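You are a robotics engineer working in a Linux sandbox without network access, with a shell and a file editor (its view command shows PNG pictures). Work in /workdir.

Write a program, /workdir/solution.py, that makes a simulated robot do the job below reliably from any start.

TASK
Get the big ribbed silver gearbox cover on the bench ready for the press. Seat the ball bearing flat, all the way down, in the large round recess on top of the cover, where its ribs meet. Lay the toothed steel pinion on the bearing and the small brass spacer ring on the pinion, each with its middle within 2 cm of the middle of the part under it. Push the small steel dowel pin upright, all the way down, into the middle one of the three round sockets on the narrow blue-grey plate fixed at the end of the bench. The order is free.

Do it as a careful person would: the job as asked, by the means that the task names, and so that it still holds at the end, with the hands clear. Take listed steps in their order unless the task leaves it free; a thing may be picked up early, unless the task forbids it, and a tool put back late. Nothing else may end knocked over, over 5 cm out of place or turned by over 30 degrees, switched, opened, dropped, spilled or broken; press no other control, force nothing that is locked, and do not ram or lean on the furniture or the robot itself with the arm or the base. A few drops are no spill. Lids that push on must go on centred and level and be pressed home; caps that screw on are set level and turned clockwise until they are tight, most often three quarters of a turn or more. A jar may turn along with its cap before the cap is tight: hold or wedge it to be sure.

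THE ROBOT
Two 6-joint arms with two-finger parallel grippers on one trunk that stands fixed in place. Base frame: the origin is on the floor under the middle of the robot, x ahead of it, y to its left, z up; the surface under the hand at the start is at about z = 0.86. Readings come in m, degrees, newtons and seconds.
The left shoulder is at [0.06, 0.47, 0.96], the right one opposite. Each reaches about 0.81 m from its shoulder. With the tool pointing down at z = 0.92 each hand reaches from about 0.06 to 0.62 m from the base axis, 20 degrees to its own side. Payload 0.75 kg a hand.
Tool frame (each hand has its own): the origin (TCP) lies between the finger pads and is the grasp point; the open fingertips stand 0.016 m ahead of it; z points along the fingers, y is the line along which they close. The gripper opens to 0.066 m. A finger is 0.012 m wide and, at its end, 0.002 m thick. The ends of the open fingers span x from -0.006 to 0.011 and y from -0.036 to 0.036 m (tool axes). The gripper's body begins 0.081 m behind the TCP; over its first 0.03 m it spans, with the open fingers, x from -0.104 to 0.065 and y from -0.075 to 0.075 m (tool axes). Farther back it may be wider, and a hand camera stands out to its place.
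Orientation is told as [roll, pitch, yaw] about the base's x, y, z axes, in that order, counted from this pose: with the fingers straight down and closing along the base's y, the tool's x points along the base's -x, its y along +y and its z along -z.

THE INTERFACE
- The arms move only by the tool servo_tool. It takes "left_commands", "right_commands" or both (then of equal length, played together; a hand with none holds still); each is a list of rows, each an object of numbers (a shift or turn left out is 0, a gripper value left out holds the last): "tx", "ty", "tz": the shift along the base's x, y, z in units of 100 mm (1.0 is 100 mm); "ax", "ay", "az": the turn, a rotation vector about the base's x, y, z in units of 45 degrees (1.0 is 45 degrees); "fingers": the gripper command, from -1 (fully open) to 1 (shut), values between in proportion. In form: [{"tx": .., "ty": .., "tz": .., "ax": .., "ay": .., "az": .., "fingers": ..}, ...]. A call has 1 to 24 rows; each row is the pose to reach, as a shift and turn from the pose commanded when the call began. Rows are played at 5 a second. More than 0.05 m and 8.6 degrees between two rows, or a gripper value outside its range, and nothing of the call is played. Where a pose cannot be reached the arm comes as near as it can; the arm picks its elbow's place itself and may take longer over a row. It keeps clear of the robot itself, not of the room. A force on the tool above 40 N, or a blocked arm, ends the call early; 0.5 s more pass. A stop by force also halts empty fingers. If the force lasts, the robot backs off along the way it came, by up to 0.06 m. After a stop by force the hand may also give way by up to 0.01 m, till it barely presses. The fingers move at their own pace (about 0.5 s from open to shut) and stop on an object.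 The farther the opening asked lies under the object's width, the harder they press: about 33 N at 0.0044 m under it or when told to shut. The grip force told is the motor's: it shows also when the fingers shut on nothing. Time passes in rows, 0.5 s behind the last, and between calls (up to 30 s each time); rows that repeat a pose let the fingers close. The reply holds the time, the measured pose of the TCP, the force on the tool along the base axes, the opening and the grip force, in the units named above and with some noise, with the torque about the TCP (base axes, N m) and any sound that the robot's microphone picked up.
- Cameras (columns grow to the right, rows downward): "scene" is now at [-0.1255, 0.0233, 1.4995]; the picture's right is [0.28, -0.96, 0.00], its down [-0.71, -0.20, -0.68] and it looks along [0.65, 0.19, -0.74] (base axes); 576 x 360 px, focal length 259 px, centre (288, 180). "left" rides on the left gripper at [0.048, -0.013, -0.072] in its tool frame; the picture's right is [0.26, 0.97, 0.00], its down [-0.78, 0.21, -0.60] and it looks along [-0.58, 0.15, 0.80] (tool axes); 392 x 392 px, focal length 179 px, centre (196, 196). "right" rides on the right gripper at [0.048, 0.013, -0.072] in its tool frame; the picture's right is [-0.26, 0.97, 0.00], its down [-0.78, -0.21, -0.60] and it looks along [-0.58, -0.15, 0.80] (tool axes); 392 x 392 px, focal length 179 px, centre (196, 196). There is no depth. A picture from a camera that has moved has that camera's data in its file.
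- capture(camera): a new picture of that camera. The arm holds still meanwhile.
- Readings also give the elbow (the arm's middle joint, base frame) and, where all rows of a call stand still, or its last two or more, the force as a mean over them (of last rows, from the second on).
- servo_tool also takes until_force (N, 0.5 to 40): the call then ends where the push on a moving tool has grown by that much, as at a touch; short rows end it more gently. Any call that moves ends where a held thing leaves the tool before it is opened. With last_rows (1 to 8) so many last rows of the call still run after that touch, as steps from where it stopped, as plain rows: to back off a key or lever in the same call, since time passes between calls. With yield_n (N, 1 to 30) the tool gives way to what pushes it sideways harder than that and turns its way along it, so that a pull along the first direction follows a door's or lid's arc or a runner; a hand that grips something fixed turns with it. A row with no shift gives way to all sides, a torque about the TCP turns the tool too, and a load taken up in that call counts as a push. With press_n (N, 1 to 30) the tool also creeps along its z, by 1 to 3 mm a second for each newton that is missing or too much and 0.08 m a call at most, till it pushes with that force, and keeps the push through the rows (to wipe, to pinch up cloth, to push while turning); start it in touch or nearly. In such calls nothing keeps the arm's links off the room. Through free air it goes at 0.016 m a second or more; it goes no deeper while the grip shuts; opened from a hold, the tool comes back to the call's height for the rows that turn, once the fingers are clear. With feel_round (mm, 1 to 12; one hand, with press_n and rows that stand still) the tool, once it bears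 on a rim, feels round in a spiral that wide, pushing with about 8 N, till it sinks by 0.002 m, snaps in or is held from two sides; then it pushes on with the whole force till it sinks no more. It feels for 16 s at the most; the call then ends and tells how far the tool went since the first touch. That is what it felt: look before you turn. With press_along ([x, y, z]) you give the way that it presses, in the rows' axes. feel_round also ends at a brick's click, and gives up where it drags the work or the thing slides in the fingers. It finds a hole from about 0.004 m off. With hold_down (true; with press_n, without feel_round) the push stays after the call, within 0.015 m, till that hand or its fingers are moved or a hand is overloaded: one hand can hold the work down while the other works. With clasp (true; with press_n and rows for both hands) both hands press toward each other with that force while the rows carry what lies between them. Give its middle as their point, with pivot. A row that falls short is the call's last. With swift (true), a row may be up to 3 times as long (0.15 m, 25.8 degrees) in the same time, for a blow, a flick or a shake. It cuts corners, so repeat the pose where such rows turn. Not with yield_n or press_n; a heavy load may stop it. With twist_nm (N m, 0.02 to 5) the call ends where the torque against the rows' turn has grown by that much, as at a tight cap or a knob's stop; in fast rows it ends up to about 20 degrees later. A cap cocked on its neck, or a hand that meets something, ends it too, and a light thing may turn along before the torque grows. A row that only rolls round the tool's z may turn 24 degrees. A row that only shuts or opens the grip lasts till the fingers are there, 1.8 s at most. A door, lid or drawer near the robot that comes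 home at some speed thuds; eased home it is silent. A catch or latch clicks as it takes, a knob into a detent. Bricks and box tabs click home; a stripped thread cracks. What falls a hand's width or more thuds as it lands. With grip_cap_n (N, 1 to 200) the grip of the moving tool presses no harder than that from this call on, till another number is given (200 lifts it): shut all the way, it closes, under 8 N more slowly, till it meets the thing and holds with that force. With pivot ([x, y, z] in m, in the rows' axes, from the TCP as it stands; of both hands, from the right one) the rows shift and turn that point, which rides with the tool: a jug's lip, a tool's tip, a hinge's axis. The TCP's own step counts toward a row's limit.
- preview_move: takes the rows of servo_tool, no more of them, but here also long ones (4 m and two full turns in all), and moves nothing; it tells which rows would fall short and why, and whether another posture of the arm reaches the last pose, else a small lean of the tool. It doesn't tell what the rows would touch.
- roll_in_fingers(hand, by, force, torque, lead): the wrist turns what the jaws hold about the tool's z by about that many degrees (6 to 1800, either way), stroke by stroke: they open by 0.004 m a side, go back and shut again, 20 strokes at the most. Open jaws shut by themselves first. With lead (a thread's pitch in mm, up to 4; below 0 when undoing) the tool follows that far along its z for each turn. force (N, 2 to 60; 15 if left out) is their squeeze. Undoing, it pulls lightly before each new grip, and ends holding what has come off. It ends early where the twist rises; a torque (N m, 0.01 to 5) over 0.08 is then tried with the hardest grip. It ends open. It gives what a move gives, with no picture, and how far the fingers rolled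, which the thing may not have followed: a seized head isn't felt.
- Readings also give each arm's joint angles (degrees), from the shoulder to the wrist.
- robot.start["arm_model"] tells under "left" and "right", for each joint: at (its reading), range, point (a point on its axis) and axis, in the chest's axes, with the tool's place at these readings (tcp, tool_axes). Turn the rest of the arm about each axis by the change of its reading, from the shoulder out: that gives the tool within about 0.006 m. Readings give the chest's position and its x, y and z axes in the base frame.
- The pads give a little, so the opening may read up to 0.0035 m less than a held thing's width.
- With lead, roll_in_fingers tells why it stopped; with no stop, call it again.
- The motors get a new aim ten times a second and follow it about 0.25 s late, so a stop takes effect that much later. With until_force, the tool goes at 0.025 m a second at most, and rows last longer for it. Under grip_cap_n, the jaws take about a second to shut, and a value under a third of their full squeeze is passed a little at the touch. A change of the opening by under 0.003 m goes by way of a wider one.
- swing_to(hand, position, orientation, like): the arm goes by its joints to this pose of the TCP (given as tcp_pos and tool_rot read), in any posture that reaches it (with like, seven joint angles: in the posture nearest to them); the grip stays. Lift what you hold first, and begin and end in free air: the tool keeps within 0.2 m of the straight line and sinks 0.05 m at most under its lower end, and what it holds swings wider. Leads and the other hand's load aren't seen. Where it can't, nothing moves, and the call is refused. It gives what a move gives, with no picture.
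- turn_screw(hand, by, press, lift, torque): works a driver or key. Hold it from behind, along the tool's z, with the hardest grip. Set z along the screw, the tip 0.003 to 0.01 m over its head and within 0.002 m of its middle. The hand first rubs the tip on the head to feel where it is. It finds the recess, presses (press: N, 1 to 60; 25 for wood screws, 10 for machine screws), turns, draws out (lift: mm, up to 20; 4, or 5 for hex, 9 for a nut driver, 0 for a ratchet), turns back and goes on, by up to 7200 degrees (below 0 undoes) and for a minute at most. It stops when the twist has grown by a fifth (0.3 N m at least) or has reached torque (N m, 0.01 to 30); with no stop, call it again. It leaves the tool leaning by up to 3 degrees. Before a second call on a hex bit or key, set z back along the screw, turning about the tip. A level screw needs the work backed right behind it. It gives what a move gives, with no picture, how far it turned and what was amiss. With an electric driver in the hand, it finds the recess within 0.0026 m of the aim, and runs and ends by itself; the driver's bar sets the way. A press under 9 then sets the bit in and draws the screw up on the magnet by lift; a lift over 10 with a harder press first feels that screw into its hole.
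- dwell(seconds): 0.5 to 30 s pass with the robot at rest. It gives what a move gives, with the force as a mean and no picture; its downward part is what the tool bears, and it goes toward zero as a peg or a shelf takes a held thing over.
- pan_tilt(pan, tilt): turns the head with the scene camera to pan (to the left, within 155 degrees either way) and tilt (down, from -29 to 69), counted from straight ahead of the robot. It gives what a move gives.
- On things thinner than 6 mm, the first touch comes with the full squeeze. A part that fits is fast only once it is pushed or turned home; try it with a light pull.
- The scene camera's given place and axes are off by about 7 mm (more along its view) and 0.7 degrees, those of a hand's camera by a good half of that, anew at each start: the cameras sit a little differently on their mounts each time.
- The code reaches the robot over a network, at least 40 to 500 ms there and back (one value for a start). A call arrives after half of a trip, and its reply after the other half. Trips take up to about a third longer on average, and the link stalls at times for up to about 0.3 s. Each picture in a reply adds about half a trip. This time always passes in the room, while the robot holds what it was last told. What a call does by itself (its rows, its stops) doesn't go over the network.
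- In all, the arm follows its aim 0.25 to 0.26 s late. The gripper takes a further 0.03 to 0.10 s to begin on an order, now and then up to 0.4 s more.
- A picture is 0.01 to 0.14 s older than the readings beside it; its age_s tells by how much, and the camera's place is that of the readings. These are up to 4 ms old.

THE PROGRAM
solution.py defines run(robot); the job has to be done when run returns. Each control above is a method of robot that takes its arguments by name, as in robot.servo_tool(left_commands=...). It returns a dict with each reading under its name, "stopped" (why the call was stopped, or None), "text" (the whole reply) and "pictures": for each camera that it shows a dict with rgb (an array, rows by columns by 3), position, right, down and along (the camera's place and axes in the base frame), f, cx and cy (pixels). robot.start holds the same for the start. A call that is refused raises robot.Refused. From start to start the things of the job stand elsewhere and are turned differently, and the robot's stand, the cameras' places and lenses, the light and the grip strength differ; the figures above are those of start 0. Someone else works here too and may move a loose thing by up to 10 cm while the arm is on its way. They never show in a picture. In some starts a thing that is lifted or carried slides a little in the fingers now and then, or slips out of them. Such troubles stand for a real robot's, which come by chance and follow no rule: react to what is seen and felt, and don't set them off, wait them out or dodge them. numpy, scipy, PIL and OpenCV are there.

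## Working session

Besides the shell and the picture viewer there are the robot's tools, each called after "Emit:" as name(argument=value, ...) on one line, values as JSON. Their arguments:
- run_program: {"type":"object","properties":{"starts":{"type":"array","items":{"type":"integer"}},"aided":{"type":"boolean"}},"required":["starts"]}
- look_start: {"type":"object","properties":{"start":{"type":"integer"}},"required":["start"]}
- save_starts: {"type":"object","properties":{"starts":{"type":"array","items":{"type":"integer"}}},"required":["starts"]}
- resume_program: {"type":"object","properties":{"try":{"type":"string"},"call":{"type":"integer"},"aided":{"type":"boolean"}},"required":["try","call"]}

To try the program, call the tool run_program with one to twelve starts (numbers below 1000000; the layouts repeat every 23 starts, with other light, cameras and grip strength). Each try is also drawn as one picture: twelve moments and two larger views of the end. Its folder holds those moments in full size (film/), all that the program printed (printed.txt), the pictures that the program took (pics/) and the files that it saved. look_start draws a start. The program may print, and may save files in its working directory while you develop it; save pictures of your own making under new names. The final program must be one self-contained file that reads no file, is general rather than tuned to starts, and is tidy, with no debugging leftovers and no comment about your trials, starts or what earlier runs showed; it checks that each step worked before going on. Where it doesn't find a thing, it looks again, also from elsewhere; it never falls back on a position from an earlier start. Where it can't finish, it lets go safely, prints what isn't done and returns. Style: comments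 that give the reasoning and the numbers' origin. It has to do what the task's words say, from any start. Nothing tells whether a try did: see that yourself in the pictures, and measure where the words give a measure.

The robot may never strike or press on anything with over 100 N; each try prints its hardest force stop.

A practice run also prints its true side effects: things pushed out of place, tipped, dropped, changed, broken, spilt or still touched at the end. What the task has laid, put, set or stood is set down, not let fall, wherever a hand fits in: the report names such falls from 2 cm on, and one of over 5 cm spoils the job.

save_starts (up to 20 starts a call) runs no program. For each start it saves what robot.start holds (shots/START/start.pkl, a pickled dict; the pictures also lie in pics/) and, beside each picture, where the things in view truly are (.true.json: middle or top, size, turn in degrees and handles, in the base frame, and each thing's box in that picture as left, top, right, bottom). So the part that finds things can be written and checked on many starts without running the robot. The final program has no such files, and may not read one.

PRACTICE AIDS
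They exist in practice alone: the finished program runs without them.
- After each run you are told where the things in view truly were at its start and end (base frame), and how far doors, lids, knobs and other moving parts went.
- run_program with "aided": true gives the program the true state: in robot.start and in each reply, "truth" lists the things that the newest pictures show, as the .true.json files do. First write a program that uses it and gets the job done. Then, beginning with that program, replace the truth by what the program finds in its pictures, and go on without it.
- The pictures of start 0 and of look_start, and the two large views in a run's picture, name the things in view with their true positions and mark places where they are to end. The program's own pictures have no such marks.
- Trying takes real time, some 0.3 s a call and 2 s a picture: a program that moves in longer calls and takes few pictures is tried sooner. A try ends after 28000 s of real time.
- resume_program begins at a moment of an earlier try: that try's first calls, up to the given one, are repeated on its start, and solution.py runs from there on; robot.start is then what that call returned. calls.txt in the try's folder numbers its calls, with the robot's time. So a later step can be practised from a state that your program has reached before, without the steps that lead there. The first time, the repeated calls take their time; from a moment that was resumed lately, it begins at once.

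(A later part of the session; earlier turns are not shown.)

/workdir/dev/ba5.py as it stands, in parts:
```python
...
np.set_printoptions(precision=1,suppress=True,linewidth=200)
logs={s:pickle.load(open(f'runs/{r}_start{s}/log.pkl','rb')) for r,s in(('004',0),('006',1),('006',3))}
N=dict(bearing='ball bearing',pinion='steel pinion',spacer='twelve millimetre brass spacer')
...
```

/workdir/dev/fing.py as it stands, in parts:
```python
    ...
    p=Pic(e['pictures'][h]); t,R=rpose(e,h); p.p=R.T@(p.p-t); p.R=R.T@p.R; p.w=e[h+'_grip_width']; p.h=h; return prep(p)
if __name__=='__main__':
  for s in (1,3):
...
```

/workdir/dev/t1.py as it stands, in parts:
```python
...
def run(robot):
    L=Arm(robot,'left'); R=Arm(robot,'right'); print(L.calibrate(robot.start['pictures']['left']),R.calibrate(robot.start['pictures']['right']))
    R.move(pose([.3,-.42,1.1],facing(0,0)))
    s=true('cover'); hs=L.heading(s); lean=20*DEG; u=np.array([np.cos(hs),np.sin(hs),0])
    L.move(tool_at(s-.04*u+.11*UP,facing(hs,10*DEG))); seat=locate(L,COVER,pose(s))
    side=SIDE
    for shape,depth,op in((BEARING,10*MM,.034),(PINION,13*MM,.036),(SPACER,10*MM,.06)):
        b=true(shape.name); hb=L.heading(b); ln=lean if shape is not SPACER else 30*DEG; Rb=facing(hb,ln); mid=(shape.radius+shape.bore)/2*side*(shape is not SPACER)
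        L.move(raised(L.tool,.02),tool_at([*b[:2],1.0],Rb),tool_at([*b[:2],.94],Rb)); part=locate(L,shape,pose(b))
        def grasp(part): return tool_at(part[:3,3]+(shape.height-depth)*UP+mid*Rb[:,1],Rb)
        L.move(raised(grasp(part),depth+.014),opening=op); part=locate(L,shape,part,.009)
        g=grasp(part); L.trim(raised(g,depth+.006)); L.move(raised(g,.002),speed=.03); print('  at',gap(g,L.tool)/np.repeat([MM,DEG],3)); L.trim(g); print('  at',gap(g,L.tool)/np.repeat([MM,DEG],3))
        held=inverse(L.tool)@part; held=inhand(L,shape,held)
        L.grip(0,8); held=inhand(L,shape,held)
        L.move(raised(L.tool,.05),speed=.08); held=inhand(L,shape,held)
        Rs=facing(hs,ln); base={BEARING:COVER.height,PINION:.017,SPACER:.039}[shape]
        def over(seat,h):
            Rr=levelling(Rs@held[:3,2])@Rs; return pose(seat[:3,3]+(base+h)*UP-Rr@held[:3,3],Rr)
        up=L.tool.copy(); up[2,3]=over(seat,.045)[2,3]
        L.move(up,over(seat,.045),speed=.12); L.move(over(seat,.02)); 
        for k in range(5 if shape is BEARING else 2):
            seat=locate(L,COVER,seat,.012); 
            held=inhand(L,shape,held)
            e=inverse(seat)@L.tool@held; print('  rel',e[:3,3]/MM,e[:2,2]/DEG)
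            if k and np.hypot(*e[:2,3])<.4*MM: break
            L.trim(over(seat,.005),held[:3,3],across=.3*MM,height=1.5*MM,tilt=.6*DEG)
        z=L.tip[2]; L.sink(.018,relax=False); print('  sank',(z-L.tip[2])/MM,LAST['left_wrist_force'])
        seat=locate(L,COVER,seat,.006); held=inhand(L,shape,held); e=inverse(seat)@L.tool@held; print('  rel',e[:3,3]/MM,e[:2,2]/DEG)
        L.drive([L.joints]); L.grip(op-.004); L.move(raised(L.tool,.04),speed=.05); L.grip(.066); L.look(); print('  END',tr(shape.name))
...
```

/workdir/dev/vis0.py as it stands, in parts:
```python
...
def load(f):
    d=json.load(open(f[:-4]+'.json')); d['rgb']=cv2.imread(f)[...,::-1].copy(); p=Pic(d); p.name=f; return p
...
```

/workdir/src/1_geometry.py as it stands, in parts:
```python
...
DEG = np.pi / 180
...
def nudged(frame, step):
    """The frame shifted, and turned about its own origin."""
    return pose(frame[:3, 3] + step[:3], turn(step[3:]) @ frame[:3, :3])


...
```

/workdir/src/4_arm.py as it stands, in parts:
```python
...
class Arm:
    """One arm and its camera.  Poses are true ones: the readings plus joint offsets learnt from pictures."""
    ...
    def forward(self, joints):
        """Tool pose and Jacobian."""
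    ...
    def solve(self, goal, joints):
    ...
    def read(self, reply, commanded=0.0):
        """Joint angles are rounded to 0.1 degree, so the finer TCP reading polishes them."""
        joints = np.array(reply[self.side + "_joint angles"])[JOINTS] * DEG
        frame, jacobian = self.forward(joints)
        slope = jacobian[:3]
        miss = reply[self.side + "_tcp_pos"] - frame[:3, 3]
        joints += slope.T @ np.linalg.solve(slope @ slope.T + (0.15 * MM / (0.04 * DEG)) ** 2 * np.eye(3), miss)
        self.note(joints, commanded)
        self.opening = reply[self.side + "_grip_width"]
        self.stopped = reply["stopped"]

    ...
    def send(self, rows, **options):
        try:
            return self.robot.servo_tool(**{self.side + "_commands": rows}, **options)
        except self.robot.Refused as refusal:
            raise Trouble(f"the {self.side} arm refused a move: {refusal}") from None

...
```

```bash
cd /workdir; cat runs/007_start1/printed.txt | cut -c1-220; ls runs/007_start1 runs/007_start1/pics | head -80; cat dev/mont.py dev/vis0.py dev/plot.py
```

```text
True True
cover share 0.95 hits 750 dz 3.6 slant 2.5 -> [558.6 219.5 911.2] 0.0 off [ 0.  -0.3  0.7  0.5  2.1  0.1]
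bearing share 0.96 hits 320 dz -3.1 slant 0.2 -> [315.  218.7 859.6] 0.0 off [ 0.   0.4 -0.7  0.5  2.7 -0.3]
bearing share 0.91 hits 231 dz -0.4 slant 0.3 -> [316.  218.8 860. ] 0.1 off [ 0.   0.3 -0.6  0.5  2.6  0.1]
  at [-2.3  0.9 -1.8  0.4 -0.2 -0.6]
  at [-0.3 -0.1 -0.3 -0.2 -0.7  0.8]
  held share 0.76 hits 164 change [ 0.3 -0.6  0.2  0.1  0.1 -0. ] w 34.0 bearing [0.322, 0.22, 0.868] tilt 0 [316.2 218.7 860. ] 0.1
  held share 0.77 hits 163 change [ 2.4 -0.3 -0.9 -0.3  0.   0.1] w 19.8 bearing [0.32, 0.222, 0.869] tilt 0 [314.4 220.5 860.3] 0.4
  held share 0.80 hits 177 change [-0.   0.  -0.1 -0.1 -0.2  0. ] w 19.8 bearing [0.322, 0.22, 0.918] tilt 0 [315.6 218.9 909.7] 0.3
cover share 0.54 hits 232 dz 1.0 slant 0.1 -> [562.  218.6 912. ] 0.1 off [ 0.   0.3 -0.6  0.5  2.6  0.1]
  held share 0.80 hits 177 change [ 0.  -0.1  0.   0.1  0.  -0. ] w 19.8 bearing [0.564, 0.223, 0.946] tilt 1 [556.4 221.4 937.4] 0.7
  rel [-5.7  2.8 25.4] [ 0.5 -0.5]
cover share 0.55 hits 206 dz 0.5 slant 0.1 -> [562.  218.6 911.1] 0.0 off [ 0.   0.4 -0.6  0.4  2.6  0. ]
  held share 0.76 hits 160 change [-0.1  0.1  0.2  0.  -0.2 -0. ] w 19.8 bearing [0.571, 0.22, 0.941] tilt 1 [564.  219.1 931.7] 0.6
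  rel [ 2.   0.5 20.6] [-0.3  0.4]
cover share 0.55 hits 215 dz 0.4 slant 0.2 -> [562.1 218.8 911.4] 0.2 off [ 0.   0.4 -0.6  0.4  2.6  0. ]
  held share 0.80 hits 175 change [ 0.1 -0.1 -0.1  0.1  0.1 -0. ] w 19.7 bearing [0.569, 0.22, 0.942] tilt 0 [561.5 218.9 933.2] 0.5
  rel [-0.6  0.  21.7] [ 0.3 -0.5]
cover share 0.56 hits 221 dz 0.6 slant 0.2 -> [562.2 218.9 911.2] 0.1 off [ 0.   0.4 -0.6  0.3  2.6  0. ]
  held share 0.78 hits 169 change [-0.1  0.   0.1  0.1 -0.2 -0. ] w 19.7 bearing [0.57, 0.22, 0.943] tilt 1 [563.  219.2 933.2] 0.7
  rel [ 0.9  0.3 22.1] [ 0.4 -0.6]
cover share 0.58 hits 217 dz -0.0 slant 0.1 -> [562.4 219.  911. ] 0.1 off [ 0.   0.4 -0.7  0.3  2.6 -0. ]
  held share 0.77 hits 170 change [ 0.1 -0.1 -0.1  0.1  0.1 -0. ] w 19.7 bearing [0.569, 0.22, 0.935] tilt 0 [562.2 219.2 925.5] 0.5
  rel [-0.2  0.2 14.5] [ 0.4 -0.2]
  sank 4.217573607729563 [-7.7, 3.0, 5.6]
cover share 0.64 hits 230 dz -0.5 slant 0.0 -> [562.7 219.2 910.8] 0.0 off [ 0.   0.4 -0.7  0.3  2.6 -0. ]
  held share 0.83 hits 170 change [ 0.1  0.1 -0.5 -0.6  1.1  0.2] w 19.8 bearing [0.57, 0.22, 0.932] tilt 2 [562.3 219.8 921.9] 2.1
  rel [-0.4  0.6 11.1] [ 1.3 -1.7]
  END bearing [0.57, 0.219, 0.927] tilt 10
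pinion share 0.99 hits 178 dz 1.5 slant 0.0 -> [330.8 367.5 860.4] 0.0 off [ 0.   0.2 -0.3  0.3  2.5 -0.1]
pinion share 0.98 hits 158 dz 0.1 slant 0.2 -> [331.  368.2 860.2] 0.1 off [ 0.   0.1 -0.2  0.3  2.4 -0.1]
  at [ 0.6 -0.6 -4.7 -0.3  0.5  0.3]
  at [-0.1  0.5 -0.7 -0.3  0.1 -0.2]
  held share 0.94 hits 89 change [ 1.3 -1.  -0.2  0.1  0.5 -0. ] w 36.0 pinion [0.337, 0.368, 0.871] tilt 0 [329.4 367.9 860.2] 0.6
  held share 0.94 hits 90 change [ 1.4 -1.1 -0.7 -0.6 -0.2  0.2] w 26.8 pinion [0.335, 0.367, 0.871] tilt 0 [327.3 367.1 860.4] 0.4
  held share 0.76 hits 81 change [ -4.4  -0.4   3.6   2.  -13.8  -0.7] w 25.7 pinion [0.339, 0.366, 0.92] tilt 16 [333.1 364.  909.9] 13.8
Traceback (most recent call last):
  File "solution.py", line 613, in run
    try: _run(Spy(robot))
         ~~~~^^^^^^^^^^^^
  File "solution.py", line 575, in run
    L.move(up,over(seat,.045),speed=.12); L.move(over(seat,.02));
    ~~~~~~^^^^^^^^^^^^^^^^^^^^^^^^^^^^^^
  File "solution.py", line 504, in move
    raise Trouble(f"the {self.side} arm does not reach {np.round(goal[:3, 3], 2)}")
<run_path>.Trouble: the left arm does not reach [0.6 0.2 1. ]
runs/007_start1:
calls.txt
film
film.png
log.pkl
pics
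printed.txt
solution.py

runs/007_start1/pics:
000_left.json
000_left.png
000_right.json
000_right.png
000_scene.json
000_scene.png
004_left.json
004_left.png
007_left.json
007_left.png
009_left.json
009_left.png
018_left.json
018_left.png
021_left.json
021_left.png
023_left.json
023_left.png
027_left.json
027_left.png
028_left.json
028_left.png
034_left.json
034_left.png
035_left.json
035_left.png
042_left.json
042_left.png
043_left.json
043_left.png
050_left.json
050_left.png
051_left.json
051_left.png
057_left.json
057_left.png
058_left.json
058_left.png
061_left.json
061_left.png
062_left.json
062_left.png
068_left.json
068_left.png
071_left.json
071_left.png
073_left.json
073_left.png
082_left.json
082_left.png
085_left.json
085_left.png
087_left.json
087_left.png
import sys,cv2,numpy as np
# usage: mont.py out scale cols files...
out,sc,cols=sys.argv[1],float(sys.argv[2]),int(sys.argv[3]); ims=[]
for f in sys.argv[4:]:
    crop=None
    if ':' in f: f,c=f.split(':'); crop=list(map(int,c.split(',')))
    im=cv2.imread(f)
    if crop: im=im[crop[1]:crop[3],crop[0]:crop[2]]
    im=cv2.resize(im,None,fx=sc,fy=sc,interpolation=cv2.INTER_CUBIC if sc>1 else cv2.INTER_AREA)
    cv2.putText(im,'/'.join(f.split('/')[-3::2]),(3,12),0,0.45,(0,255,255),1); ims.append(im)
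h=max(i.shape[0] for i in ims);w=max(i.shape[1] for i in ims)
rows=(len(ims)+cols-1)//cols; M=np.zeros((rows*h,cols*w,3),np.uint8)
for k,i in enumerate(ims): M[k//cols*h:k//cols*h+i.shape[0],k%cols*w:k%cols*w+i.shape[1]]=i
cv2.imwrite(out,M)
import numpy as np,cv2,json,pickle
from kin import *
class Pic:
    def __init__(s,d):
        s.rgb=d['rgb']; s.p=np.array(d['position'],float)
        s.R=Rot.from_matrix(np.array([d['right'],d['down'],d['along']],float).T).as_matrix(); s.f=d['f']; s.c=np.array([d['cx'],d['cy']],float)-0.5
        s.g=cv2.cvtColor(s.rgb,cv2.COLOR_RGB2GRAY).astype(np.float32)
    def proj(s,P):
        Q=(np.asarray(P)-s.p)@s.R; return Q[...,:2]/np.maximum(Q[...,2:],1e-4)*s.f+s.c
    def onplane(s,uv,z):
        uv=np.atleast_2d(uv).astype(float); d=np.c_[(uv-s.c)/s.f,np.ones(len(uv))]@s.R.T
        return s.p+d*((z-s.p[2])/d[:,2:])
    def rect(s,c,half,mm,z):
        n=int(2*half/mm); a=(np.arange(n)-n/2+.5)*mm
        X,Y=np.meshgrid(a,a); P=np.stack([c[0]+X,c[1]-Y,np.full_like(X,z)],-1)
        uv=s.proj(P).astype(np.float32); return cv2.remap(s.rgb[...,::-1],uv[...,0],uv[...,1],cv2.INTER_CUBIC)
def load(f):
    d=json.load(open(f[:-4]+'.json')); d['rgb']=cv2.imread(f)[...,::-1].copy(); p=Pic(d); p.name=f; return p
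def gridlines(im,half,mm,step):
    n=im.shape[0]
    for v in np.arange(-int(half/step)*step,half,step):
        k=int(n/2+v/mm)
        for u in np.arange(-int(half/step)*step,half,step): cv2.circle(im,(k,int(n/2+u/mm)),1,(0,0,255),-1)
        cv2.putText(im,'%d'%round(v*1000),(k-10,10),0,0.35,(0,255,255)); cv2.putText(im,'%d'%round(-v*1000),(0,k+4),0,0.35,(0,255,255))
    return im
import numpy as np,cv2
COL=[(200,60,0),(0,0,220),(0,150,0),(150,0,150),(0,140,200),(90,90,90),(160,160,0)]
def plot(series,w=560,h=260,title='',dots=False):
    im=np.full((h,w,3),255,np.uint8)
    xs=np.concatenate([np.asarray(s[0],float) for s in series]);ys=np.concatenate([np.asarray(s[1],float) for s in series])
    x0,x1,y0,y1=xs.min(),xs.max()+1e-9,ys.min(),ys.max()+1e-9
    f=lambda x,y:np.c_[45+(np.asarray(x)-x0)/(x1-x0)*(w-55),h-20-(np.asarray(y)-y0)/(y1-y0)*(h-40)].astype(np.int32)
    for v in np.linspace(y0,y1,5):
        p=f([x0,x1],[v,v]);cv2.line(im,tuple(p[0]),tuple(p[1]),(225,225,225));cv2.putText(im,'%.2f'%v,(0,p[0,1]+4),0,0.35,(0,0,0))
    for v in np.linspace(x0,x1,5): cv2.putText(im,'%.1f'%v,(f([v],[y0])[0,0]-22,h-4),0,0.35,(0,0,0))
    for i,s in enumerate(series):
        P=f(s[0],s[1])
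        if not dots: cv2.polylines(im,[P],False,COL[i%7],1,cv2.LINE_AA)
        for p in P: cv2.circle(im,tuple(p),1,COL[i%7],-1)
    cv2.putText(im,title,(50,13),0,0.45,(0,0,0)); return im
def grid(ims,cols):
    while len(ims)%cols: ims=ims+[np.full_like(ims[0],255)]
    return np.vstack([np.hstack(ims[i:i+cols]) for i in range(0,len(ims),cols)])
```

```bash
cd /workdir; P=runs/007_start1/pics; python3 dev/mont.py v/a.png 1.4 3 $P/004_left.png $P/021_left.png $P/057_left.png $P/061_left.png $P/068_left.png $P/087_left.png
```

```text
(no output)
```

View /workdir/v/a.png

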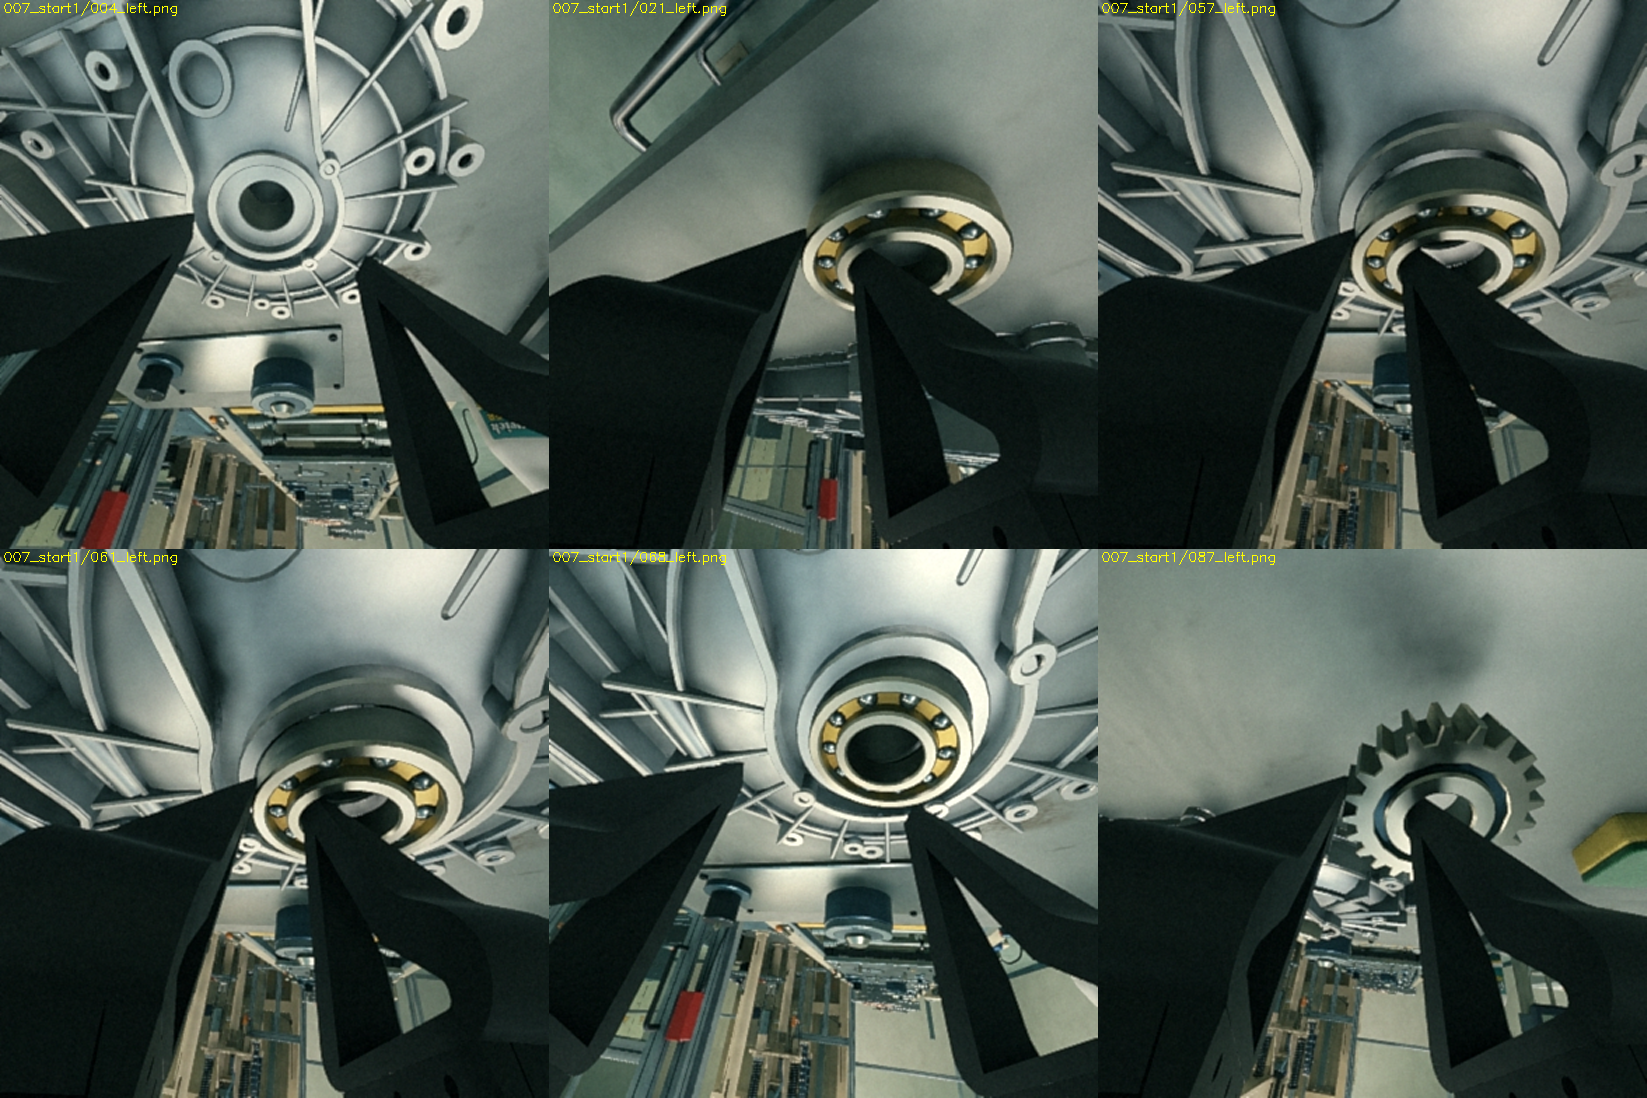

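View /workdir/runs/007_start1/film.png

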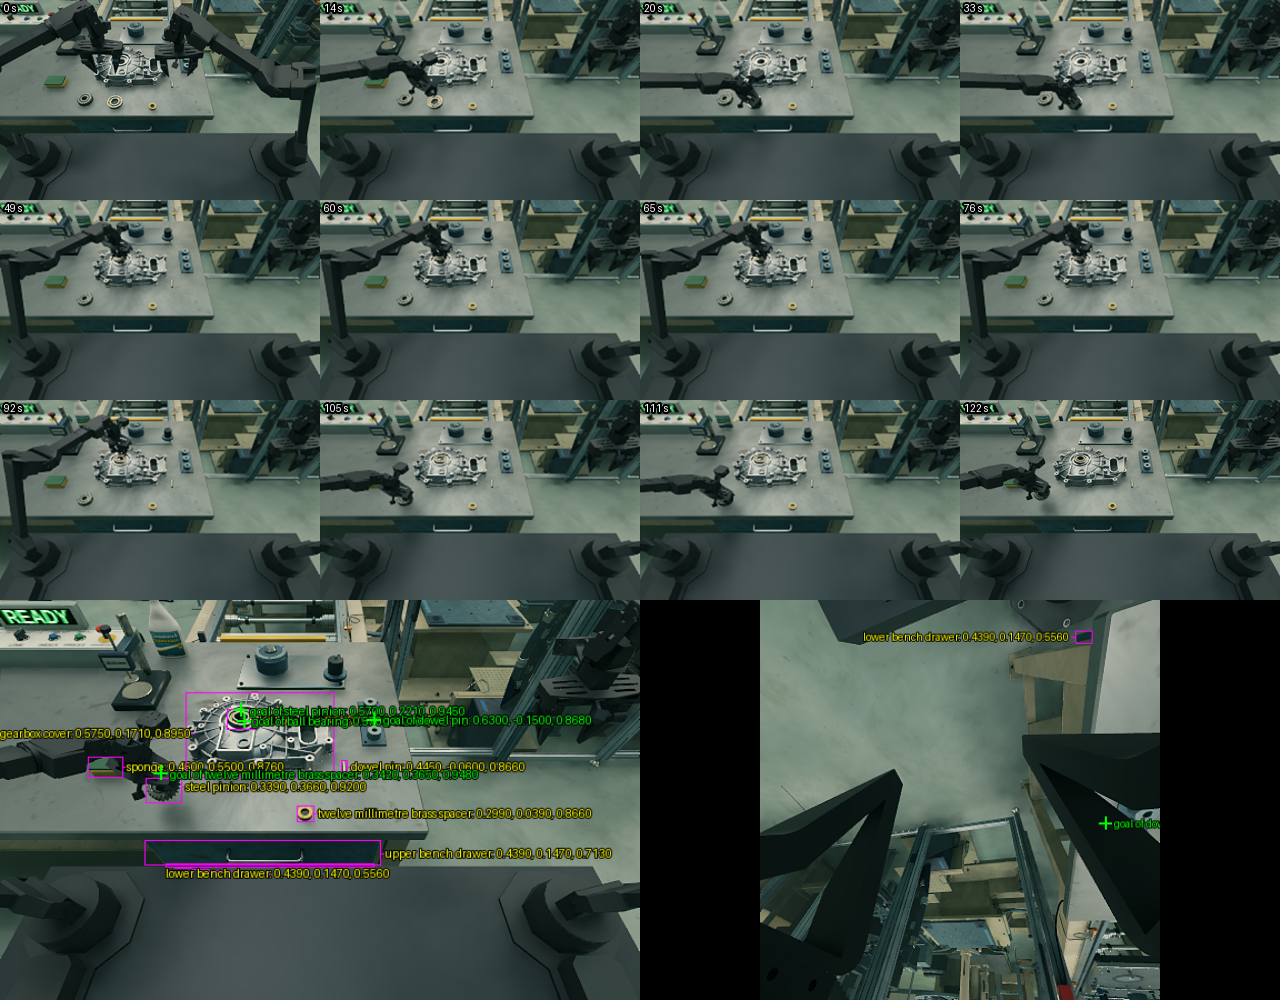

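```bash
cd /workdir; cat > dev/jl.py <<'E'
import sys,pickle,numpy as np
sys.path.insert(0,'/workdir')
np.set_printoptions(precision=2,suppress=True,linewidth=200)
def lib():
    import glob; ns={}
    exec(compile(''.join(open(f).read() for f in sorted(glob.glob('/workdir/src/*.py'))),'lib','exec'),ns); return ns
if __name__=='__main__':
    ns=lib(); globals().update(ns)
    LOG=pickle.load(open(sys.argv[1]+'/log.pkl','rb')); side=sys.argv[2]; a,b=int(sys.argv[3]),int(sys.argv[4])
    calls=[l for l in LOG if l[0]=='call']
    class Rb: start=calls[0][3]
    A=Arm(Rb,side); cmd=A.forward(A.joints)[0]; qc=A.joints.copy(); last=A.joints.copy()
    for i,(_,n,kw,rep) in enumerate(calls):
        if n=='servo_tool' and side+'_commands' in kw:
            r=kw[side+'_commands'][-1]; st=np.array([r.get(k,0) for k in('tx','ty','tz','ax','ay','az')])*np.repeat([.1,45*DEG],3)
            cmd=nudged(cmd,st); q=A.solve(cmd,qc); A.read(rep)
            if a<=i<=b: print(i,len(kw[side+'_commands']),'dc',(q-qc)/DEG,'dq',(A.joints-last)/DEG,'c-q',(q-A.joints)/DEG,'tcp',np.array(rep[side+'_tcp_pos'])*1e3,rep[side+'_wrist_force'])
            qc=q; last=A.joints.copy()
E
python3 dev/jl.py runs/007_start1 left 22 62
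```

```text
23 6 dc [-0.04  1.08 -0.03 -0.12 -1.74 -0.58] dq [ 0.02  0.47 -0.02  0.01 -1.66 -0.7 ] c-q [ 0.27 -0.56 -1.37 -1.24  0.21  0.95] tcp [556.6 193.1 961.6] [-9.5, 4.5, -7.8]
24 6 dc [ 0.03 -0.05  0.13 -0.19 -0.24  0.91] dq [-0.01  0.3  -0.33 -0.2   0.08  1.  ] c-q [ 0.31 -0.91 -0.91 -1.23 -0.11  0.86] tcp [558.  193.2 960.6] [-11.4, 6.6, -9.1]
25 6 dc [-0.01  0.17 -0.33  0.03  0.2  -0.  ] dq [-0.02 -0.01 -0.31 -0.11  0.1   0.  ] c-q [ 0.31 -0.73 -0.93 -1.09 -0.    0.86] tcp [559.1 193.2 962.6] [-12.6, 7.4, -8.1]
26 6 dc [ 0.01  0.21 -0.36 -0.21  0.15  2.16] dq [-0.01  0.49 -0.32 -0.2   0.19  2.3 ] c-q [ 0.34 -1.02 -0.98 -1.1  -0.04  0.72] tcp [560.1 193.5 959.5] [-10.2, 6.4, -8.8]
29 6 dc [-0.05  0.18 -0.43  0.47  0.72 -2.32] dq [ 0.03  0.03 -0.09  0.41  0.5  -2.3 ] c-q [ 0.26 -0.88 -1.32 -1.04  0.19  0.7 ] tcp [558.3 192.8 959. ] [-8.9, 4.4, -9.1]
30 6 dc [ 0.04  0.01  0.05 -0.03  0.01  0.64] dq [-0.01 -0.02 -0.2  -0.    0.21  0.5 ] c-q [ 0.32 -0.85 -1.07 -1.07 -0.    0.83] tcp [558.5 192.9 960.3] [-11.7, 7.5, -8.5]
31 6 dc [-0.01  0.1  -0.22 -0.02  0.21  0.42] dq [ 0.    0.01 -0.48  0.1   0.21  0.6 ] c-q [ 0.31 -0.76 -0.8  -1.19 -0.    0.65] tcp [559.4 192.  963. ] [-13.8, 7.0, -7.9]
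32 6 dc [-0.02  0.19 -0.47  0.18  0.71 -1.44] dq [ 0.02  0.07  0.17 -0.09  0.59 -1.5 ] c-q [ 0.27 -0.64 -1.44 -0.92  0.12  0.71] tcp [557.2 193.3 960.5] [-4.8, 1.4, -4.2]
35 6 dc [ 0.01 -0.07  0.11 -0.13 -0.21  0.09] dq [-0.02  0.25 -0.46 -0.1  -0.09  0.1 ] c-q [ 0.3  -0.96 -0.87 -0.94 -0.01  0.69] tcp [559.3 192.7 961. ] [4.1, -2.2, -1.5]
36 6 dc [ 0.    0.21 -0.43 -0.11  0.38  0.88] dq [ 0.    0.07 -0.    0.1   0.21  0.8 ] c-q [ 0.3  -0.82 -1.29 -1.15  0.17  0.77] tcp [558.5 192.8 960.1] [-10.2, 5.4, -7.8]
37 6 dc [-0.    0.02  0.    0.11 -0.03 -0.15] dq [ 0.01  0.02 -0.51  0.    0.18 -0.4 ] c-q [ 0.29 -0.81 -0.78 -1.05 -0.05  1.02] tcp [559.8 192.  963. ] [1.2, -2.2, -1.4]
38 6 dc [-0.01  0.21 -0.52  0.04  0.69 -0.7 ] dq [-0.01  0.13  0.05 -0.1   0.49 -0.3 ] c-q [ 0.3  -0.73 -1.34 -0.9   0.15  0.62] tcp [558.5 193.3 960.9] [-9.8, 5.5, -7.1]
41 6 dc [ 0.01  0.04 -0.12 -0.1   0.08  0.96] dq [ 0.01  0.02 -0.27  0.1   0.12  0.9 ] c-q [ 0.29 -0.7  -1.19 -1.1   0.11  0.68] tcp [558.8 192.6 962.3] [-1.5, 1.3, -2.5]
42 6 dc [ 0.02  0.08 -0.14 -0.08  0.08  0.49] dq [ 0.    0.11 -0.4  -0.3   0.3   0.5 ] c-q [ 0.31 -0.73 -0.93 -0.88 -0.11  0.67] tcp [559.8 193.1 963.4] [-12.5, 7.1, -8.6]
43 6 dc [-0.02 -1.03  2.08  0.09 -2.23 -1.19] dq [-0.03 -0.14  2.09  0.59 -2.54 -1.5 ] c-q [ 0.32 -1.62 -0.93 -1.38  0.2   0.98] tcp [559.1 191.7 954.4] [7.4, -4.7, -2.8]
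44 6 dc [-0.03  0.15  0.02 -0.04  0.51 -0.02] dq [-0.01 -0.05  0.11 -0.2   0.33 -0.  ] c-q [ 0.3  -1.42 -1.02 -1.22  0.38  0.97] tcp [558.  193.2 953.9] [15.4, -9.7, 1.0]
47 9 dc [-0.01  3.02  0.34  0.02 -0.12 -0.  ] dq [ 0.03  0.4   0.09 -0.19 -0.11 -0.1 ] c-q [ 0.27  1.2  -0.77 -1.02  0.36  1.06] tcp [558.1 193.4 949.5] [-7.7, 3.0, 5.6]
50 4 dc [ 0.02 -1.12  0.19 -0.2  -0.15 -0.1 ] dq [ 0.01  0.02  0.    0.   -0.01 -0.1 ] c-q [ 0.28  0.07 -0.58 -1.22  0.22  1.06] tcp [558.1 193.3 949.3] [6.1, -4.0, 6.4]
51 5 dc [0. 0. 0. 0. 0. 0.] dq [-0.05  0.02  0.03 -0.02  0.02  0.  ] c-q [ 0.33  0.05 -0.61 -1.2   0.2   1.06] tcp [558.2 194.  948.9] [3.7, -3.4, 3.2]
52 9 dc [-0.04 -0.9  -6.11  0.2   7.1  -0.37] dq [-0.01 -0.19 -6.18 -0.    7.02 -0.1 ] c-q [ 0.29 -0.66 -0.54 -1.    0.29  0.79] tcp [559.2 193.8 981.9] [-0.3, -0.1, -1.8]
53 5 dc [0. 0. 0. 0. 0. 0.] dq [-0.01 -0.03  0.05  0.03  0.07 -0.  ] c-q [ 0.31 -0.63 -0.59 -1.03  0.22  0.79] tcp [558.9 193.9 981.8] [6.7, -5.2, 3.0]
55 21 dc [ -8.8  -50.95  71.36   0.33 -22.17  -2.12] dq [ -9.26 -51.51  70.96   0.78 -21.16  -3.3 ] c-q [ 0.77 -0.07 -0.19 -1.48 -0.79  1.98] tcp [339.  369.2 958. ] [-2.2, 2.6, -6.4]
57 7 dc [  7.16   3.84   6.04  -4.51 -10.4   10.62] dq [  6.89   3.47   6.13  -3.8  -10.73   9.7 ] c-q [ 1.03  0.31 -0.28 -2.19 -0.46  2.9 ] tcp [327.2 343.6 918.1] [1.0, -2.5, -0.9]
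59 6 dc [-0.08  2.01 -0.01  0.37 -0.47 -0.36] dq [ 0.15  2.14  0.02  0.22 -0.61 -0.2 ] c-q [ 0.8   0.18 -0.31 -2.03 -0.32  2.74] tcp [326.7 342.2 907.6] [1.4, -0.6, -7.0]
60 6 dc [ 0.17  0.11  0.02 -0.51  0.02  0.84] dq [ 0.2   0.   -0.07 -0.8   0.12  1.5 ] c-q [ 0.77  0.29 -0.23 -1.74 -0.42  2.08] tcp [327.  342.7 907.9] [6.0, -1.7, -4.8]
61 8 dc [-0.08  1.87  2.53 -0.59 -5.43 -0.09] dq [-0.02  1.18  2.69 -0.81 -5.2  -0.1 ] c-q [ 0.71  0.98 -0.38 -1.52 -0.66  2.09] tcp [325.8 343.6 893.9] [-3.4, 3.4, 1.5]
62 6 dc [ 0.18  0.4  -0.01 -0.29 -0.66  1.43] dq [-0.    0.71 -0.03  0.4  -0.82  0.4 ] c-q [ 0.89  0.68 -0.36 -2.21 -0.5   3.12] tcp [327.2 341.9 891.4] [5.3, -1.9, -2.1]
```

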